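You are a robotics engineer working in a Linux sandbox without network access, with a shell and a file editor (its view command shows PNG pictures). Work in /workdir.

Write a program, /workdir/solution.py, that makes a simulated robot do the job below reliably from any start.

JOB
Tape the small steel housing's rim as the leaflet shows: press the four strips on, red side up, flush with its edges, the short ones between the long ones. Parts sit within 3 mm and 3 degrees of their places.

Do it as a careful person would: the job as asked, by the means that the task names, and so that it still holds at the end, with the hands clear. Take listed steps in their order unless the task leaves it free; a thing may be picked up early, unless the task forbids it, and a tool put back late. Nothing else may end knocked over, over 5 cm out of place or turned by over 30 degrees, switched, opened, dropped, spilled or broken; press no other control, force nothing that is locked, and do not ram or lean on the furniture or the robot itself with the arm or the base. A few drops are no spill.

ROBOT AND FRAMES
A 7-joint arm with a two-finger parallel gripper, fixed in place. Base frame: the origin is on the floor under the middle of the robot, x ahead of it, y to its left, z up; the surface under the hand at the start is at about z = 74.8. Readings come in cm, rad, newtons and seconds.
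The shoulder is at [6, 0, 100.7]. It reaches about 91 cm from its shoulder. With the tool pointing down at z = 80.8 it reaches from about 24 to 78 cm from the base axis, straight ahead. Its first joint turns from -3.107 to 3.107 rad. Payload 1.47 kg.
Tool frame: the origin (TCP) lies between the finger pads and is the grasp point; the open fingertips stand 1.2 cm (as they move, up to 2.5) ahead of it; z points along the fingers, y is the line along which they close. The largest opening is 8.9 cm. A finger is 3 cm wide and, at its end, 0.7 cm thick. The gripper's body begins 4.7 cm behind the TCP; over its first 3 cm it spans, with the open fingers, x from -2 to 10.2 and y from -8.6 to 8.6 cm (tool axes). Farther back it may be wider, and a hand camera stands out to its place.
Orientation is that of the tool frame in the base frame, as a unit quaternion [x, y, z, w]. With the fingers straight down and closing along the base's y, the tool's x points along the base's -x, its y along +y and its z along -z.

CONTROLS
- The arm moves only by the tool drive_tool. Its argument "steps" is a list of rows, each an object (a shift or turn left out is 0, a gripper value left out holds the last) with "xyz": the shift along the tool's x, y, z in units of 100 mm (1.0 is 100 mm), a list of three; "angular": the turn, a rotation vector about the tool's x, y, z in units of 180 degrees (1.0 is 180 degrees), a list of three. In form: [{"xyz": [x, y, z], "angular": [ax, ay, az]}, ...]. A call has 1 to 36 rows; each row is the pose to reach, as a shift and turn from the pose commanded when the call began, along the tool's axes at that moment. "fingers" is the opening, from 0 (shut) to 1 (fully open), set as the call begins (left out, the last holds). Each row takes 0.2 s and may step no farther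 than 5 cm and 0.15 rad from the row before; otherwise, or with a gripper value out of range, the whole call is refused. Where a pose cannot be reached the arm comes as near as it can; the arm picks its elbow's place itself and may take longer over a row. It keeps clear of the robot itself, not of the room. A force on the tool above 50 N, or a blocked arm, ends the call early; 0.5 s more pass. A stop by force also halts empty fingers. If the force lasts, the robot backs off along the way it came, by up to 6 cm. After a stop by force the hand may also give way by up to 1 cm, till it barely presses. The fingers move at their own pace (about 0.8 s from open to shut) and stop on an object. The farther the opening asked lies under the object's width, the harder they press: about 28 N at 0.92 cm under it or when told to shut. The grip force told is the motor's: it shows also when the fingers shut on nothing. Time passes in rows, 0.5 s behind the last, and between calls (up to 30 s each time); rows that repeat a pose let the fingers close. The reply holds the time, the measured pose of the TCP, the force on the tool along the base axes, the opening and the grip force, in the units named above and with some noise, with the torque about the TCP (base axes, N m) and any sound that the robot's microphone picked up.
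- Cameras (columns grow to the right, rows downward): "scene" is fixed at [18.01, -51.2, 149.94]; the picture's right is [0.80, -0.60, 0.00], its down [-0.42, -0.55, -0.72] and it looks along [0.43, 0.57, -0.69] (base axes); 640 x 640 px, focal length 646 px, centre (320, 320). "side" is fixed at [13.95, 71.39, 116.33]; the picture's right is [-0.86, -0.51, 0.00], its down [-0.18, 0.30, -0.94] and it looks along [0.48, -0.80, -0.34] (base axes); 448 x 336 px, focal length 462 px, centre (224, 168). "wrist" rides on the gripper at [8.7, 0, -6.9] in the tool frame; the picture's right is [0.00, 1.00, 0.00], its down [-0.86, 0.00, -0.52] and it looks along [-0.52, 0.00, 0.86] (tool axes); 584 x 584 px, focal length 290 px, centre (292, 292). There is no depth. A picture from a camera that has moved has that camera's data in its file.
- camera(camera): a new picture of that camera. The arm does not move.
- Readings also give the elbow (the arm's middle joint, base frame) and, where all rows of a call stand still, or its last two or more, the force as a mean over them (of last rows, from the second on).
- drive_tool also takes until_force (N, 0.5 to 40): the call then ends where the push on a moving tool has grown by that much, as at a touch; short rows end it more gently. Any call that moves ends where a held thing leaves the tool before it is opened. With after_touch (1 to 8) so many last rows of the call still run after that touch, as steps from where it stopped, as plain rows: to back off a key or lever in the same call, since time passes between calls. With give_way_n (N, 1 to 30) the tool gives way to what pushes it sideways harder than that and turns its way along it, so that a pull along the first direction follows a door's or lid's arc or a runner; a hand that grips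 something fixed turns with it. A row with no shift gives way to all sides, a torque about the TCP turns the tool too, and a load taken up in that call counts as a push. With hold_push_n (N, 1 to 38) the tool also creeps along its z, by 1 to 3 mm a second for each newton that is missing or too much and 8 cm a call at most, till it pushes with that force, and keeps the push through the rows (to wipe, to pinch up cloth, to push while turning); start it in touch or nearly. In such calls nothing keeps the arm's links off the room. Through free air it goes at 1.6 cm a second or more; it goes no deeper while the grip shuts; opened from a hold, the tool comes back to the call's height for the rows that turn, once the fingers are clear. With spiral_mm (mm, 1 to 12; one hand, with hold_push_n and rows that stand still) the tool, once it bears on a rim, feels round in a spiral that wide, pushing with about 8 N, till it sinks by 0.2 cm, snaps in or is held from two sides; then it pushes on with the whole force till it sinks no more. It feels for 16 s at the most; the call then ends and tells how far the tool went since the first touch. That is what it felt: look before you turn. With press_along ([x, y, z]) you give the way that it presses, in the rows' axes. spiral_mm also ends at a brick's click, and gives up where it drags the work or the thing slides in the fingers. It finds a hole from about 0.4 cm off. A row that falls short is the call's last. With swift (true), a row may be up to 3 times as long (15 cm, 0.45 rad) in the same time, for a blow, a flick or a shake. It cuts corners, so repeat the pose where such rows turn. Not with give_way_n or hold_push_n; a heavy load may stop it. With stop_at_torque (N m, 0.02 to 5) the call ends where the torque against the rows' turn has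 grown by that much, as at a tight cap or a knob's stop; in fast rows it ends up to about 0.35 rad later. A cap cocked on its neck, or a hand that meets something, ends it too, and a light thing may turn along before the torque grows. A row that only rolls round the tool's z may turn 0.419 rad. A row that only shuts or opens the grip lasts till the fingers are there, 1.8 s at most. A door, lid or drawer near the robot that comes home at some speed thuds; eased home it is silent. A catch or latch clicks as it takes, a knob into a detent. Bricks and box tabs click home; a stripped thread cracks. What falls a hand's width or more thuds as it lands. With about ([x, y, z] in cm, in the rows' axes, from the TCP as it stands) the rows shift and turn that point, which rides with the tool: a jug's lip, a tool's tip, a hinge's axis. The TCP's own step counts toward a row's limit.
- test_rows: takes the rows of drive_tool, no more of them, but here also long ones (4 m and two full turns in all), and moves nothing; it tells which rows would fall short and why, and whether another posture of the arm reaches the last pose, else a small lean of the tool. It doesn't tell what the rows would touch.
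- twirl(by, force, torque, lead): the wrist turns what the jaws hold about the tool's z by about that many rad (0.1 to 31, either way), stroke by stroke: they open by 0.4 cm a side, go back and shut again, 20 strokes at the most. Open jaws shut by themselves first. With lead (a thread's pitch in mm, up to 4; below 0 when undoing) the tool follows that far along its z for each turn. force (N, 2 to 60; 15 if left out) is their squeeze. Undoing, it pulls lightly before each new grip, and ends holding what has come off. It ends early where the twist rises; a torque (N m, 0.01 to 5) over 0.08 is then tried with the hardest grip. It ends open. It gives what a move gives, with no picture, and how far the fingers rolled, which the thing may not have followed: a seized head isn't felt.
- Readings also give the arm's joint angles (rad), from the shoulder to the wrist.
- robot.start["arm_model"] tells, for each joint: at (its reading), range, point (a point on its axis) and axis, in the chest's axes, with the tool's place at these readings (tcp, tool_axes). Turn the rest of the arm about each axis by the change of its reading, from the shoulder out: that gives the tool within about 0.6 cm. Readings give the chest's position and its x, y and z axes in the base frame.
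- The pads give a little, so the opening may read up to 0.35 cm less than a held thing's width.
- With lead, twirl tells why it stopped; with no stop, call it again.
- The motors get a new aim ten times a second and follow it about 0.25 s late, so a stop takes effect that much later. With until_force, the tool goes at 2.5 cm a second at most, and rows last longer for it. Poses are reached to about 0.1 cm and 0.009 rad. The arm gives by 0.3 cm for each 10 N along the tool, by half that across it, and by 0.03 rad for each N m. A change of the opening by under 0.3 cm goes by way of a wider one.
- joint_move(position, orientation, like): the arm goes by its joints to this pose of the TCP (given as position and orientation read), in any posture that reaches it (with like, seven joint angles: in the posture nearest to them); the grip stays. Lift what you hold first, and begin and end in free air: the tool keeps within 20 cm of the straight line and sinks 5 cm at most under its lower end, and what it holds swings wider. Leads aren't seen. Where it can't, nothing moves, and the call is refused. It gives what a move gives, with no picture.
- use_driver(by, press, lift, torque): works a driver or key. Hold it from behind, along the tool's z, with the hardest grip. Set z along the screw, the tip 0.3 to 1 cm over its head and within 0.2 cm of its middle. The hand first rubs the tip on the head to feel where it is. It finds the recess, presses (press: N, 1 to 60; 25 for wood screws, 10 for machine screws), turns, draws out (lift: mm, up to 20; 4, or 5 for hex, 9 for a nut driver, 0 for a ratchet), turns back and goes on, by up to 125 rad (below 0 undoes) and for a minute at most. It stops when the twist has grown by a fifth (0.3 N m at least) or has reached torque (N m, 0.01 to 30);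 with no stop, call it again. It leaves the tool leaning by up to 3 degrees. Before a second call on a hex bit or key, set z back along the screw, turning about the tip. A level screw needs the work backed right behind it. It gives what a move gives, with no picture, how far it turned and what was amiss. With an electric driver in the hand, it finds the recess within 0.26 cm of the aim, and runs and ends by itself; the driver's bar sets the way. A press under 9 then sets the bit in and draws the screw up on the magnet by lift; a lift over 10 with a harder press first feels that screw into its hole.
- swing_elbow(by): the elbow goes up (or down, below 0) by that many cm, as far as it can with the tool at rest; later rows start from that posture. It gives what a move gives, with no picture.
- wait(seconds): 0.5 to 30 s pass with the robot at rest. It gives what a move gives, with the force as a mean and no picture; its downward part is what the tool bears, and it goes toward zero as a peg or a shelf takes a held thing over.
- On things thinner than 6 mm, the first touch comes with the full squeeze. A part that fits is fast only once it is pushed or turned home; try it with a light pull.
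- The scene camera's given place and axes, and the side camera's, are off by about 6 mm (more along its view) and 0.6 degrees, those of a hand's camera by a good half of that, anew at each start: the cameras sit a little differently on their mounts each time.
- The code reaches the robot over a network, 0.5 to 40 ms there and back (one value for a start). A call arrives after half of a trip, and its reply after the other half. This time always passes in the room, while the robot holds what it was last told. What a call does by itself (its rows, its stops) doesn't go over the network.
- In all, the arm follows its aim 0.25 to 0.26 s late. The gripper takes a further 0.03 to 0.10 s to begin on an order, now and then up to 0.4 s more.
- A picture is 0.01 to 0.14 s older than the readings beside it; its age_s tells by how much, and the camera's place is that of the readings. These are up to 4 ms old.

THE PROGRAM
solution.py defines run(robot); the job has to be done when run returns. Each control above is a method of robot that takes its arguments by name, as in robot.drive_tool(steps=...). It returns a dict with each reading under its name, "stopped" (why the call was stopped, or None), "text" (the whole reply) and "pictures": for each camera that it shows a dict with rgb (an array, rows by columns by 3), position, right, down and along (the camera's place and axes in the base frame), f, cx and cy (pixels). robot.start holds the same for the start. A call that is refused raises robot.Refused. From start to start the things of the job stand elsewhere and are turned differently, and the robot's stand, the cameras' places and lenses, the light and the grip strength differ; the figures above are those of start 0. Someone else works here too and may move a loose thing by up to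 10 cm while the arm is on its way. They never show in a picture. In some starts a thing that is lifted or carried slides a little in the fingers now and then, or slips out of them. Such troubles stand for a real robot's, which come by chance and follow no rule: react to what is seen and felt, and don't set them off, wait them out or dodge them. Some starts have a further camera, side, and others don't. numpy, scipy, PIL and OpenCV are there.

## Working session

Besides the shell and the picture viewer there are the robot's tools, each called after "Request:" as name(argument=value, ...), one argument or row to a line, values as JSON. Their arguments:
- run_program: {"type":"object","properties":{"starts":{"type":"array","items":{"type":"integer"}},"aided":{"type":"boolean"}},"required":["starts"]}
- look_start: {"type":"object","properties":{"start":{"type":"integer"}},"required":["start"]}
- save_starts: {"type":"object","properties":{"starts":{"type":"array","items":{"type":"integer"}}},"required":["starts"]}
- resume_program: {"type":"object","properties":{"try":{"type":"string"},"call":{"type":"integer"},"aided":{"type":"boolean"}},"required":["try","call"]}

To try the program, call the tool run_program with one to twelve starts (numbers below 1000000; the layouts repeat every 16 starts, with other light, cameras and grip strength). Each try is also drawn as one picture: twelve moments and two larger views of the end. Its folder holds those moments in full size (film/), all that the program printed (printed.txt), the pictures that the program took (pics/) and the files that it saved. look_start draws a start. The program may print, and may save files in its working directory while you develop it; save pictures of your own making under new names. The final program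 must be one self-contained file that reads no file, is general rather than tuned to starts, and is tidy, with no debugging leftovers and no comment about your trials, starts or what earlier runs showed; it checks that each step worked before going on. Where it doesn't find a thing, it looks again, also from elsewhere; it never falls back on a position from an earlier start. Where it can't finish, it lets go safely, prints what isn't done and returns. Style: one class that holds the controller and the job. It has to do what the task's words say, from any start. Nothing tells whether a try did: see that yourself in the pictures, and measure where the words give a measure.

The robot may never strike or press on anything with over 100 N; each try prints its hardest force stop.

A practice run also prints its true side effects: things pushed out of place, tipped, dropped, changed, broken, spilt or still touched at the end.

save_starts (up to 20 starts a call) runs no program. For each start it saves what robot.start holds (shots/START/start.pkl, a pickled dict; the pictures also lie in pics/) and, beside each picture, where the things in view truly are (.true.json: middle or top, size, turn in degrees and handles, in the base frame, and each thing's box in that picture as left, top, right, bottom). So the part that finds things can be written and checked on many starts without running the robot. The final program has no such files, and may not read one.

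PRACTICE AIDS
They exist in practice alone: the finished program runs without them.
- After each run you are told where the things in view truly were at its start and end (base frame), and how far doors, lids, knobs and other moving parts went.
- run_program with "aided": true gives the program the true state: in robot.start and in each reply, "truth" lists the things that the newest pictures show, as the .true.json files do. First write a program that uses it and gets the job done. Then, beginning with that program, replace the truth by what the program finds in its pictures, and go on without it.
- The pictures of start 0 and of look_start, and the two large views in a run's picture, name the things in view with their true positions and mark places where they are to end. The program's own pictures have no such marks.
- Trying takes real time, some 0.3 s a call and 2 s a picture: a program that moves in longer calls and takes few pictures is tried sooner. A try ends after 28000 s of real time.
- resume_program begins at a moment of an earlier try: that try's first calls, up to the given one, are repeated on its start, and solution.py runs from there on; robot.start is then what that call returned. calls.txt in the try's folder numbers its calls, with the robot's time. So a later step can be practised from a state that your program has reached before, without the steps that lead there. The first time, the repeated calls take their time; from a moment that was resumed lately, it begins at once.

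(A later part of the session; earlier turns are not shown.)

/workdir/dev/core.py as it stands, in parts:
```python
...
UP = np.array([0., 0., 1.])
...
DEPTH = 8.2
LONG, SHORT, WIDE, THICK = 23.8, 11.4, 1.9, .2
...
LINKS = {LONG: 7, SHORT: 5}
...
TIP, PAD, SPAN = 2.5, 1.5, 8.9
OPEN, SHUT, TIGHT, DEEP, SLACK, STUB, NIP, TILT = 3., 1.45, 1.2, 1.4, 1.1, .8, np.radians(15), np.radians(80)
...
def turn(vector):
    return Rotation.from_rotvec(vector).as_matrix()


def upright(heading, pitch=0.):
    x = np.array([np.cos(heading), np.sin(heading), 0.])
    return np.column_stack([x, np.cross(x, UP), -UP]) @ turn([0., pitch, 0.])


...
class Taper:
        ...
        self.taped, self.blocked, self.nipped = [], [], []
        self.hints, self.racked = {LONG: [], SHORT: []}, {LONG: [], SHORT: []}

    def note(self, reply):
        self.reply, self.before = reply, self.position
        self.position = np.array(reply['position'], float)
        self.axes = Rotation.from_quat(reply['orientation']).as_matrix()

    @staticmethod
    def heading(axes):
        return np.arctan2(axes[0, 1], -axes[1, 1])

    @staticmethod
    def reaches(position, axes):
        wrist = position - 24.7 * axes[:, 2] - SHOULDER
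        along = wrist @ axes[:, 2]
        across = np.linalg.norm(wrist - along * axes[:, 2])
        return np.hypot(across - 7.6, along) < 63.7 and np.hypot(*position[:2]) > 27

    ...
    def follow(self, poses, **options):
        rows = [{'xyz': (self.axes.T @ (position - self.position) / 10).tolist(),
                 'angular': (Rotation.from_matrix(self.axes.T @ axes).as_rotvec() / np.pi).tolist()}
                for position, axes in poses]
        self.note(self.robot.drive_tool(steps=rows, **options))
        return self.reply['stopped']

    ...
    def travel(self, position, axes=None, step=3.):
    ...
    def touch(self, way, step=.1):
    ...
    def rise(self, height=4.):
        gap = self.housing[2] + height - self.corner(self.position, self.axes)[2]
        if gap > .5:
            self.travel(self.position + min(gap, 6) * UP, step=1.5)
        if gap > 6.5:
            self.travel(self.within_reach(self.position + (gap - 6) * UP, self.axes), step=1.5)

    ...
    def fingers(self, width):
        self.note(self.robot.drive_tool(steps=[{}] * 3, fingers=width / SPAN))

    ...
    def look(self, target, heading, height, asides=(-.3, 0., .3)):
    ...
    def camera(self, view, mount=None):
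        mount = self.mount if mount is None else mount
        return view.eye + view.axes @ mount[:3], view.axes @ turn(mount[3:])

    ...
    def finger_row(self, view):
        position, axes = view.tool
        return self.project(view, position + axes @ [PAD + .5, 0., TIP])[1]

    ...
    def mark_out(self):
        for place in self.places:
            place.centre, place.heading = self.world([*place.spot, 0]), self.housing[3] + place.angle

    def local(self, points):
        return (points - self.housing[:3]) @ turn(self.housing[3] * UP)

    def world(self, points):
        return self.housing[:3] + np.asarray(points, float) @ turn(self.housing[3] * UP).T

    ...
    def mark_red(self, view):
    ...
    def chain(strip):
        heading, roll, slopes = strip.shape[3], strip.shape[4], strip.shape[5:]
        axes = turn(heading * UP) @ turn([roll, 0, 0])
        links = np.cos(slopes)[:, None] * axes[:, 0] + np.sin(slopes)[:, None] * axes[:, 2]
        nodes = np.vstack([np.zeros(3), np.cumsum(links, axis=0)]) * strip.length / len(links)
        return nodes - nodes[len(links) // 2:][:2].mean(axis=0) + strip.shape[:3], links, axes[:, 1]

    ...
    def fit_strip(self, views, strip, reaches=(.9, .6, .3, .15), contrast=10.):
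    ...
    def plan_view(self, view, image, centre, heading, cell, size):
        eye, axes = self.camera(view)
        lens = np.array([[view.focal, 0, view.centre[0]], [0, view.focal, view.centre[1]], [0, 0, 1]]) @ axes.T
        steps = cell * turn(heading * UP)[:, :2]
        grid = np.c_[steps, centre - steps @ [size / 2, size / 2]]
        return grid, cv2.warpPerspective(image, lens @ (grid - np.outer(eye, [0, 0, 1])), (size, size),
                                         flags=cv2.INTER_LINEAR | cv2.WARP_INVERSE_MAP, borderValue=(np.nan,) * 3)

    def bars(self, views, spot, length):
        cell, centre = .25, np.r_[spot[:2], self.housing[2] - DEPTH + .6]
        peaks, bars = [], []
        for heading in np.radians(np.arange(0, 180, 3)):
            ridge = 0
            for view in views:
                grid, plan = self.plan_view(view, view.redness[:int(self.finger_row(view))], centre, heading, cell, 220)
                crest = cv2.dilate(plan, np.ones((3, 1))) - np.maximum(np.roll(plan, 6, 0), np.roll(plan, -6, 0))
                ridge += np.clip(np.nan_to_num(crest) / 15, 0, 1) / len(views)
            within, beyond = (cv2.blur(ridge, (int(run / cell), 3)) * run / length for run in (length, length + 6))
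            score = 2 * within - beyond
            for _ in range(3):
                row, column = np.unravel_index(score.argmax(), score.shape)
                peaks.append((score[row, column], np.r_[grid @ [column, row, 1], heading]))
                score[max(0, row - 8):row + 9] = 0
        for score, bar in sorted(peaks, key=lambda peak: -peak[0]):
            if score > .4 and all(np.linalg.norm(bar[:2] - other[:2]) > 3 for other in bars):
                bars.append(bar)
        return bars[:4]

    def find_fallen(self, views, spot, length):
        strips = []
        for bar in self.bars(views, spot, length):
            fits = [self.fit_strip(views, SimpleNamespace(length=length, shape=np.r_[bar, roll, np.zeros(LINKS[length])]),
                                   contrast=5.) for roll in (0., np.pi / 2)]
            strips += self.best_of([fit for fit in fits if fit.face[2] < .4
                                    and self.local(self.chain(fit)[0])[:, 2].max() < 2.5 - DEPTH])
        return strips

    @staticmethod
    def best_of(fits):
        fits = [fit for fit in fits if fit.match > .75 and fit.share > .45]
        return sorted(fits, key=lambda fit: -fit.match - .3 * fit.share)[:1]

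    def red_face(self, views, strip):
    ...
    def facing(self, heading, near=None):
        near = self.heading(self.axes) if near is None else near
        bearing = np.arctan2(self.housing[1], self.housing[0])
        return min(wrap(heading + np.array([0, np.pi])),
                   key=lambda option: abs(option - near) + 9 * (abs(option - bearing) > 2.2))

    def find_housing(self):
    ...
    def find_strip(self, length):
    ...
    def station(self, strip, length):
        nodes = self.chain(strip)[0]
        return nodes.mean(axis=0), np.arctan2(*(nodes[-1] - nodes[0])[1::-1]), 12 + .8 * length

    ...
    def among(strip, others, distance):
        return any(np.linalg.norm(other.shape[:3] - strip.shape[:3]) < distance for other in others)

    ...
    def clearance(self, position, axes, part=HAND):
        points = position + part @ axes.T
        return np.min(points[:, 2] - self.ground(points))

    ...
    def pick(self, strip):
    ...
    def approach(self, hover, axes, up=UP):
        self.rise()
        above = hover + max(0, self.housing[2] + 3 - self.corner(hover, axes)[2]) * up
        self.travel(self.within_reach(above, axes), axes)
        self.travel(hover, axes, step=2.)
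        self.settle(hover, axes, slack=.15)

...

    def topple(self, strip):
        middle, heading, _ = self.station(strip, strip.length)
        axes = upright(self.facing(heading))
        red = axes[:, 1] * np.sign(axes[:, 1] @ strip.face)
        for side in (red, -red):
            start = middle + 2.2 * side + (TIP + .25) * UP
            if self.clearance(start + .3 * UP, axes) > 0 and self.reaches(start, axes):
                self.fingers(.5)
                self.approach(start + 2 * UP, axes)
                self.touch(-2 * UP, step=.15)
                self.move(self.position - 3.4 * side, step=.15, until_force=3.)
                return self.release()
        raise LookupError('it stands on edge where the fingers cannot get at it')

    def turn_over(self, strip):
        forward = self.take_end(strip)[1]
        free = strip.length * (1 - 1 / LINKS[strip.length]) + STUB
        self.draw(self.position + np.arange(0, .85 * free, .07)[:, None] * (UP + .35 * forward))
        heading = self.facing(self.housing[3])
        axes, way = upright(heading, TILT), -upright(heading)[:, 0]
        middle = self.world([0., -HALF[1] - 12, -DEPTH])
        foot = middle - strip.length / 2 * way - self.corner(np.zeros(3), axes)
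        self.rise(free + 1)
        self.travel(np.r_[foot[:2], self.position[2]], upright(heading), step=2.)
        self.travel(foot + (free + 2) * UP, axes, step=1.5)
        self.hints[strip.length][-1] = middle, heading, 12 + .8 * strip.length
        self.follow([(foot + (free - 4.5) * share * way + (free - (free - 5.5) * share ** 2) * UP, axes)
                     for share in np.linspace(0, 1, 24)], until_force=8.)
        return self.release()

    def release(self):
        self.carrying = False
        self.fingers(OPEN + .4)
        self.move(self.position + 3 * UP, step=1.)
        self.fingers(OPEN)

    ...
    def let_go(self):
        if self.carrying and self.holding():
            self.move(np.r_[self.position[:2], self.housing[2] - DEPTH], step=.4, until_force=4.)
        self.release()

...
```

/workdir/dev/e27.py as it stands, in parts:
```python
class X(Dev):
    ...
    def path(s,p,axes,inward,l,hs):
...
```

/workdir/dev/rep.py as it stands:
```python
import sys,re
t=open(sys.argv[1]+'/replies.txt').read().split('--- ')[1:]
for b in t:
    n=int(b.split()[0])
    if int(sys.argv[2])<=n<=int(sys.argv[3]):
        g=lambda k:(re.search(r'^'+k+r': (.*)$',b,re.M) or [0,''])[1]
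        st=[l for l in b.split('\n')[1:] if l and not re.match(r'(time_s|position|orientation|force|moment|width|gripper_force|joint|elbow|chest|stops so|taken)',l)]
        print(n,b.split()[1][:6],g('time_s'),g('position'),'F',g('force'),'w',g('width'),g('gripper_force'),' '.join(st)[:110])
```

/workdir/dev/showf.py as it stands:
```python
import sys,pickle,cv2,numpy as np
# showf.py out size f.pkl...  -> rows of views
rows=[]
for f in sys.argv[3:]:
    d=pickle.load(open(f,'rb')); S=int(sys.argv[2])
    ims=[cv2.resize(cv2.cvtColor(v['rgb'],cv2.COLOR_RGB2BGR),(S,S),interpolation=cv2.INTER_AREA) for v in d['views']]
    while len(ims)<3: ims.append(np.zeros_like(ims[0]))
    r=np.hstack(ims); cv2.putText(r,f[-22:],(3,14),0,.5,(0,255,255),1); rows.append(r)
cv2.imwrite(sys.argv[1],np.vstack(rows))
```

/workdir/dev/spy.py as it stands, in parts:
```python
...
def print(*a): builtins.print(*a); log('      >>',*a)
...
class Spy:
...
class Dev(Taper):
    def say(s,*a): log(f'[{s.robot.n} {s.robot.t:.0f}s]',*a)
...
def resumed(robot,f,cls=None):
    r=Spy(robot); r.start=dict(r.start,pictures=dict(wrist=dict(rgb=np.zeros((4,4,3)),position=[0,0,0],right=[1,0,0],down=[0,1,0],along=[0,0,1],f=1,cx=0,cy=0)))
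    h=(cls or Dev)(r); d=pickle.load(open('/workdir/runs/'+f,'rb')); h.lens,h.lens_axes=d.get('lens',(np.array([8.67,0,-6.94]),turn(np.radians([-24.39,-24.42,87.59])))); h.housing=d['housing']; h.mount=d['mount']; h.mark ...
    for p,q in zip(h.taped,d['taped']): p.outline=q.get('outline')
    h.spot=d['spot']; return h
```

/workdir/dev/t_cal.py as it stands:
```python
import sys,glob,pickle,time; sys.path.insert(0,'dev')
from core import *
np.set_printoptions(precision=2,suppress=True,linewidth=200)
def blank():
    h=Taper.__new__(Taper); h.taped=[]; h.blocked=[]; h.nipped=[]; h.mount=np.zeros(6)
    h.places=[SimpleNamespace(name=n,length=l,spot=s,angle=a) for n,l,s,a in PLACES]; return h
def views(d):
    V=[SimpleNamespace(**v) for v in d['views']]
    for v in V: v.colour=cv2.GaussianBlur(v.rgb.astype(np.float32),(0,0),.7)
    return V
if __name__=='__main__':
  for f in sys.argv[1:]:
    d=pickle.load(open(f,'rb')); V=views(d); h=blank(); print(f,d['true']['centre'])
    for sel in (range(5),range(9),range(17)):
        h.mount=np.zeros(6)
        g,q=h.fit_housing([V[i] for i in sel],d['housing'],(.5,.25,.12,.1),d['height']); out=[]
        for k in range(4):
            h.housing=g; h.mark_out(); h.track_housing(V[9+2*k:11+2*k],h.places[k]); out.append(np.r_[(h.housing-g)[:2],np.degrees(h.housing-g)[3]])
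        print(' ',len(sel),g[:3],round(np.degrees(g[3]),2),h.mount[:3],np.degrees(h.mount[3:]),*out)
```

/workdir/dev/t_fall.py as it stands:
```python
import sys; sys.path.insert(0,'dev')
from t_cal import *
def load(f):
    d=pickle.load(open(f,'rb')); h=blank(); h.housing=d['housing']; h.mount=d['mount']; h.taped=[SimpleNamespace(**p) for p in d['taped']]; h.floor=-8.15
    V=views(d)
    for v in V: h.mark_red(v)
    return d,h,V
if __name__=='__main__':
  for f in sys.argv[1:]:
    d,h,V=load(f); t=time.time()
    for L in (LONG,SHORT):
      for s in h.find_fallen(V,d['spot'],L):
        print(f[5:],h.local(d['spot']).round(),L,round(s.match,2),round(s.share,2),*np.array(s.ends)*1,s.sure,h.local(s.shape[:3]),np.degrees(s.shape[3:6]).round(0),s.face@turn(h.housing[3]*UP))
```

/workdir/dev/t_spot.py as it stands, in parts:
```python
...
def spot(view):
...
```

```bash
cd /workdir && cat > dev/x6.py <<'E'

def run(robot):
    h=Dev(Spy(robot)); h.fingers(OPEN); h.find_housing(); h.mark_out()
    rng=np.random.default_rng(int(abs(h.mount[0])*1e5))
    for L,u in ((LONG,-32),(SHORT,30),(LONG,-6),(SHORT,14)):
        try:
            h.pick(h.find_strip(L)); h.hints[L].pop(); h.rise(12)
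            hd=h.heading(h.axes); A=upright(hd)@turn([rng.uniform(-.7,.7),0,0])
            h.travel(h.world([u,-13,15]),A)
            h.carrying=False
            h.follow([(h.world([u,-13-k*rng.uniform(.8,1.2),15]),A) for k in range(1,7)],fingers=.4)
            h.travel(h.position,upright(hd)); h.fingers(OPEN)
            h.robot.camera(camera='scene')
            edge=[t for t in h.robot.truth if 'strip' in t['name'] and 60<t['tilt']<120]
            h.say('tilts',[t['tilt'] for t in h.robot.truth if 'strip' in t['name']])
            if edge:
                t=edge[0]; L=LONG if 'long' in t['name'] else SHORT
                h.say('nip EDGE',t['name'],h.local(np.array(t['centre'])),t['yaw'])
                h.hints[L].append((np.array(t['centre'])+rng.uniform(-4,4,3)*[1,1,0],hd,34.))
                for _ in range(2):
                    s=h.find_strip(L); 
                    if s.face[2]<.4: h.pick(s); break
                    h.hints[L][-1]=(np.array(t['centre']),np.radians(t['yaw']),20.)
                return
        except RuntimeError as e:
            h.say('setup',e); h.let_go()
E
cat dev/core.py dev/spy.py dev/x6.py > solution.py
```

```text
(no output)
```

Request:
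run_program(
  starts=[0,2,4,6,8,11,12,14],
  aided=true,
)

```text
start 0: the program ran to its end; ended at 203 s after 114 calls; force stops 0; side effects: none; picture: runs/064_start0/film.png
truly, at the start (base frame, cm): long foam tape strip middle [58.9, 25.1, 77.7], turned -90.0 degrees; long foam tape strip middle [64.9, 23.5, 77.7], turned -90.0 degrees; short foam tape strip middle [58.8, -27.5, 78.1], turned -91.0 degrees; short foam tape strip middle [64.8, -27.9, 78.1], turned -88.0 degrees; small steel housing middle [57.3, -4.7, 78.7], turned -90.0 degrees
truly, at the end (base frame, cm): long foam tape strip middle [44.1, 3.4, 74.1], turned -90.0 degrees; long foam tape strip middle [64.9, 23.5, 77.7], turned -90.0 degrees; short foam tape strip middle [25.3, -35.8, 74.1], turned -90.0 degrees; short foam tape strip middle [42.4, -18.5, 74.1], turned -80.0 degrees; small steel housing middle [57.3, -4.7, 78.7], turned -90.0 degrees

start 2: the program ran to its end; ended at 188 s after 104 calls; force stops 0; side effects: none; picture: runs/064_start2/film.png
truly, at the start (base frame, cm): long foam tape strip middle [63.9, 20.1, 77.7], turned -90.0 degrees; long foam tape strip middle [69.9, 18.5, 77.7], turned -90.0 degrees; short foam tape strip middle [63.8, -32.5, 78.1], turned -91.0 degrees; short foam tape strip middle [69.8, -32.9, 78.1], turned -88.0 degrees; small steel housing middle [62.3, -9.7, 78.7], turned -90.0 degrees
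truly, at the end (base frame, cm): long foam tape strip middle [44.0, 25.7, 74.1], turned -106.0 degrees; long foam tape strip middle [38.5, -7.5, 74.1], turned -44.0 degrees; short foam tape strip middle [44.3, -25.4, 74.2], turned -119.0 degrees; short foam tape strip middle [69.8, -32.9, 78.1], turned -88.0 degrees; small steel housing middle [62.3, -9.7, 78.7], turned -90.0 degrees

start 4: the program ran to its end; ended at 192 s after 117 calls; force stops 0; side effects: none; picture: runs/064_start4/film.png
truly, at the start (base frame, cm): long foam tape strip middle [58.9, 30.1, 77.7], turned -90.0 degrees; long foam tape strip middle [64.9, 28.5, 77.7], turned -90.0 degrees; short foam tape strip middle [58.8, -22.5, 78.1], turned -91.0 degrees; short foam tape strip middle [64.8, -22.9, 78.1], turned -88.0 degrees; small steel housing middle [57.3, 0.3, 78.7], turned -90.0 degrees
truly, at the end (base frame, cm): long foam tape strip middle [38.4, 33.2, 74.1], turned -61.0 degrees; long foam tape strip middle [35.7, 4.4, 74.9], turned -66.0 degrees; short foam tape strip middle [55.1, -27.3, 74.5], turned -80.0 degrees; short foam tape strip middle [64.8, -22.9, 78.1], turned -88.0 degrees; small steel housing middle [57.3, 0.3, 78.7], turned -90.0 degrees

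start 6: the program ran to its end; ended at 244 s after 128 calls; force stops 0; side effects: none; picture: runs/064_start6/film.png
truly, at the start (base frame, cm): long foam tape strip middle [58.9, 20.1, 77.7], turned -90.0 degrees; long foam tape strip middle [64.9, 18.5, 77.7], turned -90.0 degrees; short foam tape strip middle [58.8, -32.5, 78.1], turned -91.0 degrees; short foam tape strip middle [64.8, -32.9, 78.1], turned -89.0 degrees; small steel housing middle [57.3, -9.7, 78.7], turned -90.0 degrees
truly, at the end (base frame, cm): long foam tape strip middle [43.4, 21.2, 75.2], turned -89.0 degrees; long foam tape strip middle [64.9, 18.5, 77.7], turned -90.0 degrees; short foam tape strip middle [44.8, -26.0, 74.1], turned -98.0 degrees; short foam tape strip middle [64.8, -32.9, 78.1], turned -89.0 degrees; small steel housing middle [57.3, -9.7, 78.7], turned -90.0 degrees

start 8: the program ran to its end; ended at 195 s after 107 calls; force stops 0; side effects: none; picture: runs/064_start8/film.png
truly, at the start (base frame, cm): long foam tape strip middle [58.9, 30.1, 77.7], turned -90.0 degrees; long foam tape strip middle [64.9, 28.5, 77.7], turned -90.0 degrees; short foam tape strip middle [58.8, -22.5, 78.1], turned -91.0 degrees; short foam tape strip middle [64.8, -22.9, 78.1], turned -88.0 degrees; small steel housing middle [57.3, 0.3, 78.7], turned -90.0 degrees
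truly, at the end (base frame, cm): long foam tape strip middle [49.5, 35.9, 74.1], turned -84.0 degrees; long foam tape strip middle [35.1, 4.5, 74.1], turned -57.0 degrees; short foam tape strip middle [38.1, -11.4, 74.1], turned 120.0 degrees; short foam tape strip middle [64.8, -22.9, 78.1], turned -88.0 degrees; small steel housing middle [57.3, 0.3, 78.7], turned -90.0 degrees

start 11: the program ran to its end; ended at 168 s after 95 calls; force stops 0; side effects: none; picture: runs/064_start11/film.png
truly, at the start (base frame, cm): long foam tape strip middle [58.9, 30.1, 77.7], turned -90.0 degrees; long foam tape strip middle [64.9, 28.5, 77.7], turned -90.0 degrees; short foam tape strip middle [58.8, -22.5, 78.1], turned -91.0 degrees; short foam tape strip middle [64.8, -22.9, 78.1], turned -89.0 degrees; small steel housing middle [57.3, 0.3, 78.7], turned -90.0 degrees
truly, at the end (base frame, cm): long foam tape strip middle [46.6, 31.7, 74.1], turned -108.0 degrees; long foam tape strip middle [36.7, 1.3, 74.2], turned -38.0 degrees; short foam tape strip middle [37.9, -39.8, 74.2], turned 30.0 degrees; short foam tape strip middle [64.8, -22.9, 78.1], turned -89.0 degrees; small steel housing middle [57.3, 0.3, 78.7], turned -90.0 degrees

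start 12: the program ran to its end; ended at 184 s after 102 calls; force stops 0; side effects: none; picture: runs/064_start12/film.png
truly, at the start (base frame, cm): long foam tape strip middle [58.9, 20.1, 77.7], turned -90.0 degrees; long foam tape strip middle [64.9, 18.5, 77.7], turned -90.0 degrees; short foam tape strip middle [58.8, -32.5, 78.1], turned -91.0 degrees; short foam tape strip middle [64.8, -32.9, 78.1], turned -88.0 degrees; small steel housing middle [57.3, -9.7, 78.7], turned -90.0 degrees
truly, at the end (base frame, cm): long foam tape strip middle [37.6, 22.6, 74.1], turned -132.0 degrees; long foam tape strip middle [45.7, -3.2, 74.8], turned -100.0 degrees; short foam tape strip middle [44.7, -27.3, 74.1], turned -101.0 degrees; short foam tape strip middle [64.8, -32.9, 78.1], turned -88.0 degrees; small steel housing middle [57.3, -9.7, 78.7], turned -90.0 degrees

start 14: the program ran to its end; ended at 177 s after 99 calls; force stops 0; side effects: none; picture: runs/064_start14/film.png
truly, at the start (base frame, cm): long foam tape strip middle [63.9, 30.1, 77.7], turned -90.0 degrees; long foam tape strip middle [69.9, 28.5, 77.7], turned -90.0 degrees; short foam tape strip middle [63.8, -22.5, 78.1], turned -91.0 degrees; short foam tape strip middle [69.8, -22.9, 78.1], turned -88.0 degrees; small steel housing middle [62.3, 0.3, 78.7], turned -90.0 degrees
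truly, at the end (base frame, cm): long foam tape strip middle [41.2, 34.1, 74.1], turned -119.0 degrees; long foam tape strip middle [50.4, 6.8, 74.2], turned -92.0 degrees; short foam tape strip middle [46.1, -28.6, 74.1], turned -115.0 degrees; short foam tape strip middle [33.4, -4.8, 74.1], turned -142.0 degrees; small steel housing middle [62.3, 0.3, 78.7], turned -90.0 degrees; taping leaflet middle [84.8, -6.9, 87.3], turned -89.0 degrees
```

```bash
cd /workdir && for r in runs/064_start*; do echo $r; grep -h tilts $r/log.txt | tail -1; sed -n '/EDGE/,$p' $r/log.txt | cut -c1-160; done; grep -h picked runs/064_start*/log.txt | cut -d']' -f2- | sort | head -40
```

```text
runs/064_start0
[114 203s] tilts [0, 7, 1, 0]
runs/064_start11
[80 138s] tilts [0, 90, 2, 0]
[80 138s] nip EDGE long foam tape strip [ -1.88 -19.92  -7.18] -39.0
[86 144s] find at [ -5.81 -18.2   -7.18] []
[86 144s] strip [ -2.08 -19.82  -7.13] [138.  85.  -4.  -4.  -4.  -3.  -4.  -5.  -6.]
[86 144s]   nip: topple [0.61 0.78 0.09]
[95 168s]   hand toppled rel [ 0.02 -0.17 -4.07] -38.0 5 [-4.27 -3.87] 2.95 0.1
runs/064_start12
[102 184s] tilts [0, 167, 1, 0]
runs/064_start14
[99 177s] tilts [180, 3, 180, 0]
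runs/064_start2
[104 188s] tilts [180, 1, 5, 0]
runs/064_start4
[81 143s] tilts [1, 90, 27, 0]
[81 143s] nip EDGE long foam tape strip [ -4.06 -21.63  -7.28] -66.0
[87 148s] find at [ -7.32 -23.06  -7.28] []
[93 160s] find at [-27.   2.  -4.] [(23.8, 1.0, 0.45)]
[99 168s] find at [-32.91 -18.93  -7.97] [(23.8, 1.0, 1.0)]
[99 168s] strip [-32.89 -18.94  -8.04] [119.  -1.  -0.   0.  -0.   0.  -1.  -1.   0.]
[105 175s] find at [ -4.06 -21.63  -7.28] []
[111 184s] find at [-27.   2.  -4.] [(23.8, 1.0, 0.45)]
[117 192s] find at [-32.94 -18.86  -7.83] [(23.8, 1.0, 1.0)]
[117 192s] strip [-32.89 -18.97  -8.07] [119.  -1.  -3.   1.   1.   0.  -0.  -1.   1.]
runs/064_start6
[128 244s] tilts [35, 7, 1, 0]
runs/064_start8
[107 195s] tilts [180, 180, 1, 0]
 picked arcs [-1.6  1.3] depth [1.35 1.32] head 92.0 1.9 11.4
 picked arcs [-1.6  1.3] depth [1.39 1.38] head 88.0 1.87 16.9
 picked arcs [-1.6  1.3] depth [1.4  1.43] head 88.0 1.89 8.9
 picked arcs [-1.7  1.2] depth [1.23 1.22] head 89.0 1.9 13.5
 picked arcs [-1.7  1.2] depth [1.28 1.3 ] head 88.0 1.88 10.8
 picked arcs [-1.7  1.2] depth [1.3 1.3] head 88.0 1.9 14.0
 picked arcs [-1.7  1.2] depth [1.35 1.32] head 92.0 1.87 16.3
 picked arcs [-1.7  1.2] depth [1.4  1.43] head 88.0 1.9 16.6
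 picked arcs [-1.7  1.2] depth [1.42 1.45] head 89.0 1.89 9.3
 picked arcs [-1.7  1.2] depth [1.56 1.57] head 89.0 1.91 11.3
 picked arcs [-3.   0.3] depth [0.63 2.26] head 90.0 1.89 10.9
 picked arcs [-3.6 -0.4] depth [1.62 0.43] head 91.0 1.88 10.6
 picked arcs [-3.6 -0.4] depth [1.62 0.45] head 91.0 1.87 16.6
 picked arcs [-3.6 -0.4] depth [1.71 0.52] head 91.0 1.87 16.5
 picked arcs [-3.7 -0.4] depth [1.7  0.45] head 91.0 1.88 11.9
 picked arcs [-3.7 -0.5] depth [1.73 0.46] head 90.0 1.89 10.4
 picked arcs [-3.8 -0.6] depth [1.69 0.43] head 90.0 1.88 13.8
 picked arcs [0.3 3.6] depth [0.43 1.63] head 90.0 1.89 13.9
 picked arcs [0.6 3.8] depth [0.42 1.66] head 90.0 1.88 16.5
 picked arcs [0.6 3.8] depth [0.53 1.81] head 89.0 1.88 16.3
 picked arcs [0.6 3.9] depth [0.38 1.69] head 89.0 1.89 12.7
 picked arcs [0.6 3.9] depth [0.49 1.8 ] head 90.0 1.89 10.0
 picked arcs [0.6 3.9] depth [0.49 1.83] head 90.0 1.88 13.5
 picked arcs [0.7 4. ] depth [0.4  1.76] head 90.0 1.89 11.1
 picked arcs [0.7 4. ] depth [0.45 1.82] head 90.0 1.91 10.0
 picked arcs [3.85 4.45] depth [0.27 0.12] head 89.0 1.86 17.3
 picked arcs [3.9 4.5] depth [0.27 0.12] head 84.0 1.87 16.6
 picked arcs [3.93 4.53] depth [0.27 0.12] head 89.0 1.88 21.4
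 picked arcs [3.97 4.57] depth [0.27 0.12] head -57.0 1.87 15.0
```

```bash
cd /workdir && python dev/showf.py /tmp/a.png 500 runs/064_start4/f_087.pkl runs/064_start4/f_105.pkl; cat > /tmp/t.py <<'E'
import sys; sys.path.insert(0,'dev')
from t_fall import *
for f in sys.argv[1:]:
    d,h,V=load(f)
    for b in h.bars(V,d['spot'],LONG):
        for roll in (0,np.pi/2):
            s=h.fit_strip(V,SimpleNamespace(length=LONG,shape=np.r_[b,roll,np.zeros(7)]),contrast=5.)
            print(h.local(b[:3]),np.degrees(b[3]),round(s.match,2),round(s.share,2),s.ends,h.local(s.shape[:3]),np.degrees(s.shape[3:]).round(),s.face)
E
python /tmp/t.py runs/064_start4/f_087.pkl runs/064_start4/f_105.pkl
```

```text
[ -1.67 -19.16  -7.6 ] 114.00000000000001 0.5 0.42 [np.False_, np.True_] [ -0.09 -18.25  -6.89] [121. -62. -12. -12. -15.  -8. -12.  -1.   7.] [ 0.82  0.33 -0.46]
[ -1.67 -19.16  -7.6 ] 114.00000000000001 0.48 0.79 [np.False_, np.False_] [ -1.82 -18.83  -7.01] [121.  92.   8.  11.  12.  12.   7.  -3.  -9.] [ 0.9   0.42 -0.03]
[ -6.74 -21.56  -7.6 ] 119.99999999999999 0.63 0.58 [np.True_, np.True_] [ -5.34 -20.38  -7.4 ] [131. -56. -25. -23. -23. -14.  -8.  -1.   3.] [ 0.75  0.36 -0.55]
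[ -6.74 -21.56  -7.6 ] 119.99999999999999 0.48 0.85 [np.True_, np.False_] [ -7.02 -21.01  -6.65] [100.  87.  -9.  -9. -11. -21. -29. -32. -31.] [0.86 0.5  0.05]
[-10.54 -24.16  -7.6 ] 126.0 0.45 0.42 [np.False_, np.False_] [-10.46 -23.92  -7.96] [131. -54. -22. -17.  -9.  -2.   0.   5.   5.] [ 0.67  0.46 -0.59]
[-10.54 -24.16  -7.6 ] 126.0 0.48 0.66 [np.True_, np.False_] [-10.75 -23.73  -6.75] [108.  88.  -2.  -5. -17. -21. -23. -19. -17.] [0.84 0.55 0.04]
[  1.53 -17.84  -7.6 ] 102.0 0.57 0.6 [np.False_, np.False_] [  3.2  -17.15  -6.94] [116. -85.  -8.  -8.  -9.  -6.  -8.  -5.   2.] [ 0.94  0.34 -0.08]
[  1.53 -17.84  -7.6 ] 102.0 0.66 0.68 [np.False_, np.True_] [  1.35 -17.75  -6.92] [ 58.  91. -42. -42. -51. -50. -50. -56. -64.] [ 0.95  0.32 -0.01]
[ -1.93 -19.03  -7.6 ] 114.00000000000001 0.39 0.18 [np.False_, np.False_] [ -1.33 -18.6   -7.11] [125.  40.  22.  16.  18.  15.  13.   4.  -7.] [-0.63 -0.2  -0.75]
[ -1.93 -19.03  -7.6 ] 114.00000000000001 0.48 0.61 [np.False_, np.False_] [ -1.93 -18.93  -7.  ] [112.  96.  -5.   2.   3.   3.  -3. -13.  -2.] [ 0.91  0.4  -0.1 ]
[ -5.67 -20.04  -7.6 ] 129.0 0.22 0.16 [np.False_, np.False_] [ -5.03 -19.94  -6.25] [128.  44.   9.   9.   9.  -1.   5.  -2.  -5.] [-0.58 -0.38 -0.72]
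[ -5.67 -20.04  -7.6 ] 129.0 0.61 0.55 [np.True_, np.False_] [ -4.91 -19.66  -7.14] [ 84.  87. -24. -24. -15. -41. -40. -46. -48.] [0.88 0.47 0.05]
```

View /tmp/a.png

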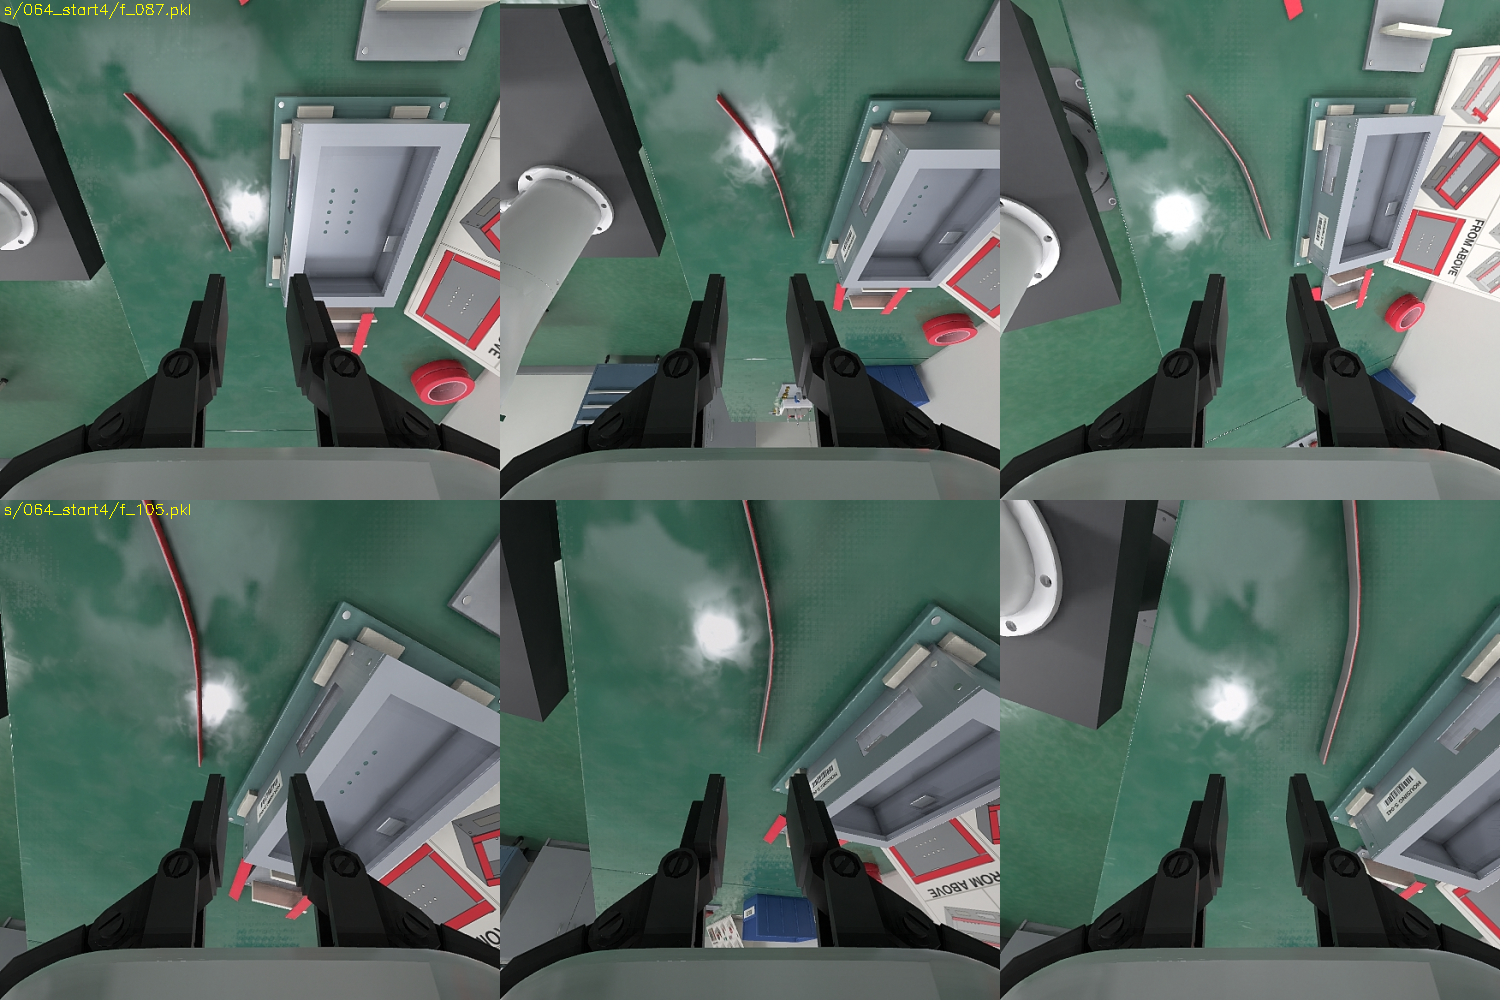

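```bash
cd /workdir && python - <<'E'
s=open('dev/core.py').read()
a=s.index("    def bars(self, views, spot, length):"); b=s.index("    @staticmethod\n    def best_of")
s=s[:a]+'''    def bars(self, views, spot, length):
        cell, centre = .25, np.r_[spot[:2], self.housing[2] - DEPTH + .6]
        across, along = cell * np.mgrid[-20:21, -60:61]
        weights = np.select([abs(along) < length / 2, abs(along) < length / 2 + 3], [1., -1.]) * cell / length / 3
        links = (np.arange(LINKS[length]) + .5) / LINKS[length] - .5
        peaks, bars = [], []
        for heading in np.radians(np.arange(0, 180, 3)):
            ridge = 0
            for view in views:
                grid, plan = self.plan_view(view, view.redness[:int(self.finger_row(view))], centre, heading, cell, 220)
                crest = cv2.dilate(plan, np.ones((3, 1))) - np.maximum(np.roll(plan, 6, 0), np.roll(plan, -6, 0))
                ridge += np.clip(np.nan_to_num(crest) / 15, 0, 1) / len(views)
            for bend in np.linspace(-.9, .9, 7):
                score = cv2.filter2D(ridge, -1, weights * (abs(across - bend * along ** 2 / length / 2) < 1.5 * cell))
                for _ in range(3):
                    row, column = np.unravel_index(score.argmax(), score.shape)
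                    peaks.append((score[row, column], np.r_[grid @ [column, row, 1], heading, np.pi / 2, -bend * links]))
                    score[max(0, row - 8):row + 9] = 0
        for score, shape in sorted(peaks, key=lambda peak: -peak[0]):
            bar = SimpleNamespace(length=length, shape=shape)
            if score > .4 and not self.among(bar, bars, length / 3):
                bars.append(bar)
        return bars[:4]

    def find_fallen(self, views, spot, length):
        strips = []
        for bar in self.bars(views, spot, length):
            flat = SimpleNamespace(length=length, shape=np.r_[bar.shape[:4], np.zeros(LINKS[length] + 1)])
            fits = [self.fit_strip(views, guess, contrast=5.) for guess in (flat, bar)]
            strips += self.best_of([fit for fit in fits if fit.face[2] < .4
                                    and self.local(self.chain(fit)[0])[:, 2].max() < 2.5 - DEPTH])
        return strips

'''+s[b:]
a=s.index("    def topple(self, strip):"); b=s.index("    def turn_over(self, strip):")
s=s[:a]+'''    def topple(self, strip):
        nodes = self.chain(strip)[0]
        axes = upright(self.facing(self.station(strip, strip.length)[1]))
        bulge = (strip.shape[:3] - nodes[[0, -1]].mean(axis=0)) @ axes[:, 1]
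        way = axes[:, 1] * np.sign(bulge if abs(bulge) > .8 else -strip.face @ axes[:, 1])
        top = strip.shape[:3] + (WIDE / 2 + TIP) * UP
        if min(self.clearance(top + reach * way - UP, axes) for reach in (0, WIDE)) < .3 or not self.reaches(top, axes):
            raise LookupError('it stands on edge where the fingers cannot get at it')
        self.fingers(0.)
        self.approach(top + 1.2 * UP, axes)
        self.touch(-1.9 * UP)
        self.follow([(self.position + WIDE * (np.sin(angle) * way - (1 - np.cos(angle)) * UP), axes)
                     for angle in np.linspace(.1, 1.2, 16)], until_force=12.)
        return self.release()

'''+s[b:]
open('dev/core.py','w').write(s)
E
time python dev/t_fall.py runs/064_start4/f_{087,105}.pkl runs/064_start11/f_086.pkl runs/046_start7/f_2{63,69}.pkl runs/050_start7/f_{051,126}.pkl | cut -c1-150
cat > dev/x1.py <<'E'

def run(robot):
    h=resumed(robot,FILE); h.fingers(OPEN)
    for k in range(3):
        V=h.look(h.spot,h.facing(h.heading(h.axes)),34.)
        for v in V: h.mark_red(v)
        S=h.find_fallen(V,h.spot,LONG)
        if not S: return
        s=S[0]; h.say(s.shape,s.face)
        h.hints[LONG].append(h.station(s,LONG))
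        h.pick(s); h.spot=h.hints[LONG][-1][0]
E
(cat dev/core.py dev/spy.py dev/x1.py; echo "FILE='064_start4/f_087.pkl'") > solution.py
```

```text
064_start4/f_087.pkl [ -7. -23.  -7.] 23.8 0.94 1.0 1 1 True [ -4.97 -20.03  -6.89] [ 68.  90. -42.] [-0.47  0.88 -0.  ]
064_start4/f_087.pkl [ -7. -23.  -7.] 11.4 0.94 0.96 1 1 True [-10.24 -23.28  -6.77] [107.  88. -13.] [-0.61  0.79  0.04]
064_start4/f_105.pkl [ -4. -22.  -7.] 23.8 0.96 0.89 1 0 False [ -5.06 -20.1   -7.19] [125.  92.  15.] [-0.47  0.88 -0.04]
064_start4/f_105.pkl [ -4. -22.  -7.] 11.4 0.78 0.87 1 1 False [ -5.41 -20.26  -7.12] [125.  94.  16.] [-0.45  0.89 -0.07]
064_start11/f_086.pkl [ -6. -18.  -7.] 23.8 0.99 1.0 1 1 True [ -2.08 -19.82  -7.13] [138.  85.  -4.] [-0.78  0.61  0.09]
046_start7/f_263.pkl [21.  6. -6.] 11.4 0.99 1.0 1 1 True [15.63  7.92 -7.99] [9. 6. 3.] [-0.1  -0.02 -0.99]
046_start7/f_269.pkl [23.  7. -4.] 11.4 0.9 1.0 1 1 True [15.67  7.9  -8.01] [ 8.  7. -1.] [-0.12 -0.01 -0.99]
050_start7/f_051.pkl [-32. -10.  -6.] 23.8 0.98 1.0 1 1 True [-31.29 -17.68  -7.11] [108.  89.  31.] [0.22 0.98 0.01]
050_start7/f_051.pkl [-32. -10.  -6.] 11.4 0.75 0.93 1 1 False [-37.34 -16.3   -7.07] [ 45.  90. -29.] [0.23 0.97 0.01]
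050_start7/f_126.pkl [-30.   1.  -5.] 23.8 1.0 1.0 1 1 True [-31.28 -17.85  -7.26] [83. 87.  5.] [0.22 0.97 0.05]
real	1m10.251s
user	1m10.170s
sys	0m0.180s
```

Request:
resume_program(
  try="064_start4",
  call=81,
  aided=true,
)

```text
start 4: the program ran to its end; ended at 150 s after 7 calls; force stops 0; side effects: none; picture: runs/065_start4/film.png
truly, at the start (base frame, cm): long foam tape strip middle [58.9, 30.1, 77.7], turned -90.0 degrees; long foam tape strip middle [64.9, 28.5, 77.7], turned -90.0 degrees; short foam tape strip middle [58.8, -22.5, 78.1], turned -91.0 degrees; short foam tape strip middle [64.8, -22.9, 78.1], turned -88.0 degrees; small steel housing middle [57.3, 0.3, 78.7], turned -90.0 degrees
truly, at the end (base frame, cm): long foam tape strip middle [37.3, 33.7, 74.9], turned -63.0 degrees; long foam tape strip middle [33.6, 1.1, 74.1], turned -29.0 degrees; short foam tape strip middle [41.9, -41.3, 74.1], turned 93.0 degrees; short foam tape strip middle [64.8, -22.9, 78.1], turned -88.0 degrees; small steel housing middle [57.3, 0.3, 78.7], turned -90.0 degrees
```

```bash
cd /workdir && cat runs/065_start4/log.txt | cut -c1-200
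```

```text
cat: runs/065_start4/log.txt: No such file or directory
```

```bash
cd /workdir && sed -i 's/    for k in range(3):/    h.spot=np.array([39.,31.,75.])\n    for k in range(3):/' dev/x1.py && (cat dev/core.py dev/spy.py dev/x1.py; echo "FILE='064_start4/f_087.pkl'") > solution.py
```

```text
(no output)
```

Request:
resume_program(
  try="064_start4",
  call=81,
  aided=true,
)

```text
start 4: the program ran to its end; ended at 184 s after 25 calls; force stops 0; side effects: none; picture: runs/066_start4/film.png
truly, at the start (base frame, cm): long foam tape strip middle [58.9, 30.1, 77.7], turned -90.0 degrees; long foam tape strip middle [64.9, 28.5, 77.7], turned -90.0 degrees; short foam tape strip middle [58.8, -22.5, 78.1], turned -91.0 degrees; short foam tape strip middle [64.8, -22.9, 78.1], turned -88.0 degrees; small steel housing middle [57.3, 0.3, 78.7], turned -90.0 degrees
truly, at the end (base frame, cm): long foam tape strip middle [39.2, 34.7, 74.1], turned -61.0 degrees; long foam tape strip middle [33.6, 1.1, 74.1], turned -29.0 degrees; short foam tape strip middle [41.9, -41.3, 74.1], turned 93.0 degrees; short foam tape strip middle [64.8, -22.9, 78.1], turned -88.0 degrees
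```

```bash
cd /workdir && cat runs/066_start4/log.txt | cut -c1-200; python dev/rep.py runs/066_start4 8 18 | cut -c1-130
```

```text
[7 151s] [37.98 34.08 75.33  2.08  1.66  0.13  0.12  0.08  0.04 -0.02 -0.08 -0.1 ] [-0.88 -0.46  0.09]
[7 151s]   nip: topple [-0.88 -0.46  0.09]
[17 176s]   hand toppled rel [-0.4  -0.32 -3.55] -61.0 0 [-3.65 -3.35] 2.97 0.0
8 drive_ 158.3 [48.95, 29.6, 102.18] F [0.3, 0.2, 1.0] w 0.01 17.4 mean force: [-0.08, -0.07, -0.22]
9 drive_ 160.4 [38.12, 33.96, 87.83] F [-1.4, -0.1, 0.0] w 0.01 17.0 
10 drive_ 162.0 [38.04, 34.1, 79.93] F [0.0, -0.1, 0.0] w 0.01 17.2 
11 drive_ 166.5 [37.96, 34.19, 78.33] F [-0.2, 0.2, -0.7] w 0.01 17.5 stopped in row 20: the force on the tool changed by as much 
12 drive_ 167.7 [38.0, 34.2, 78.33] F [0.5, -0.3, 0.5] w 0.01 17.0 stopped in row 3: the force on the tool changed by as much as w
13 drive_ 171.4 [39.59, 34.95, 77.19] F [0.6, -0.8, 0.4] w 0.01 17.2 
14 drive_ 172.9 [39.59, 34.95, 77.19] F [-0.4, 0.0, 0.2] w 3.41 0.0 mean force: [-0.11, -0.02, -0.04]
15 drive_ 174.5 [39.6, 35.01, 80.15] F [-0.2, 0.4, 0.2] w 3.41 0.0 
16 drive_ 175.7 [39.6, 35.02, 80.15] F [0.6, -0.5, 1.0] w 2.97 0.0 mean force: [-0.04, 0.05, 0.05]
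17 camera   F  w   
18 drive_ 177.5 [39.56, 35.04, 86.19] F [0.4, -0.1, 0.2] w 2.97 0.0 
```

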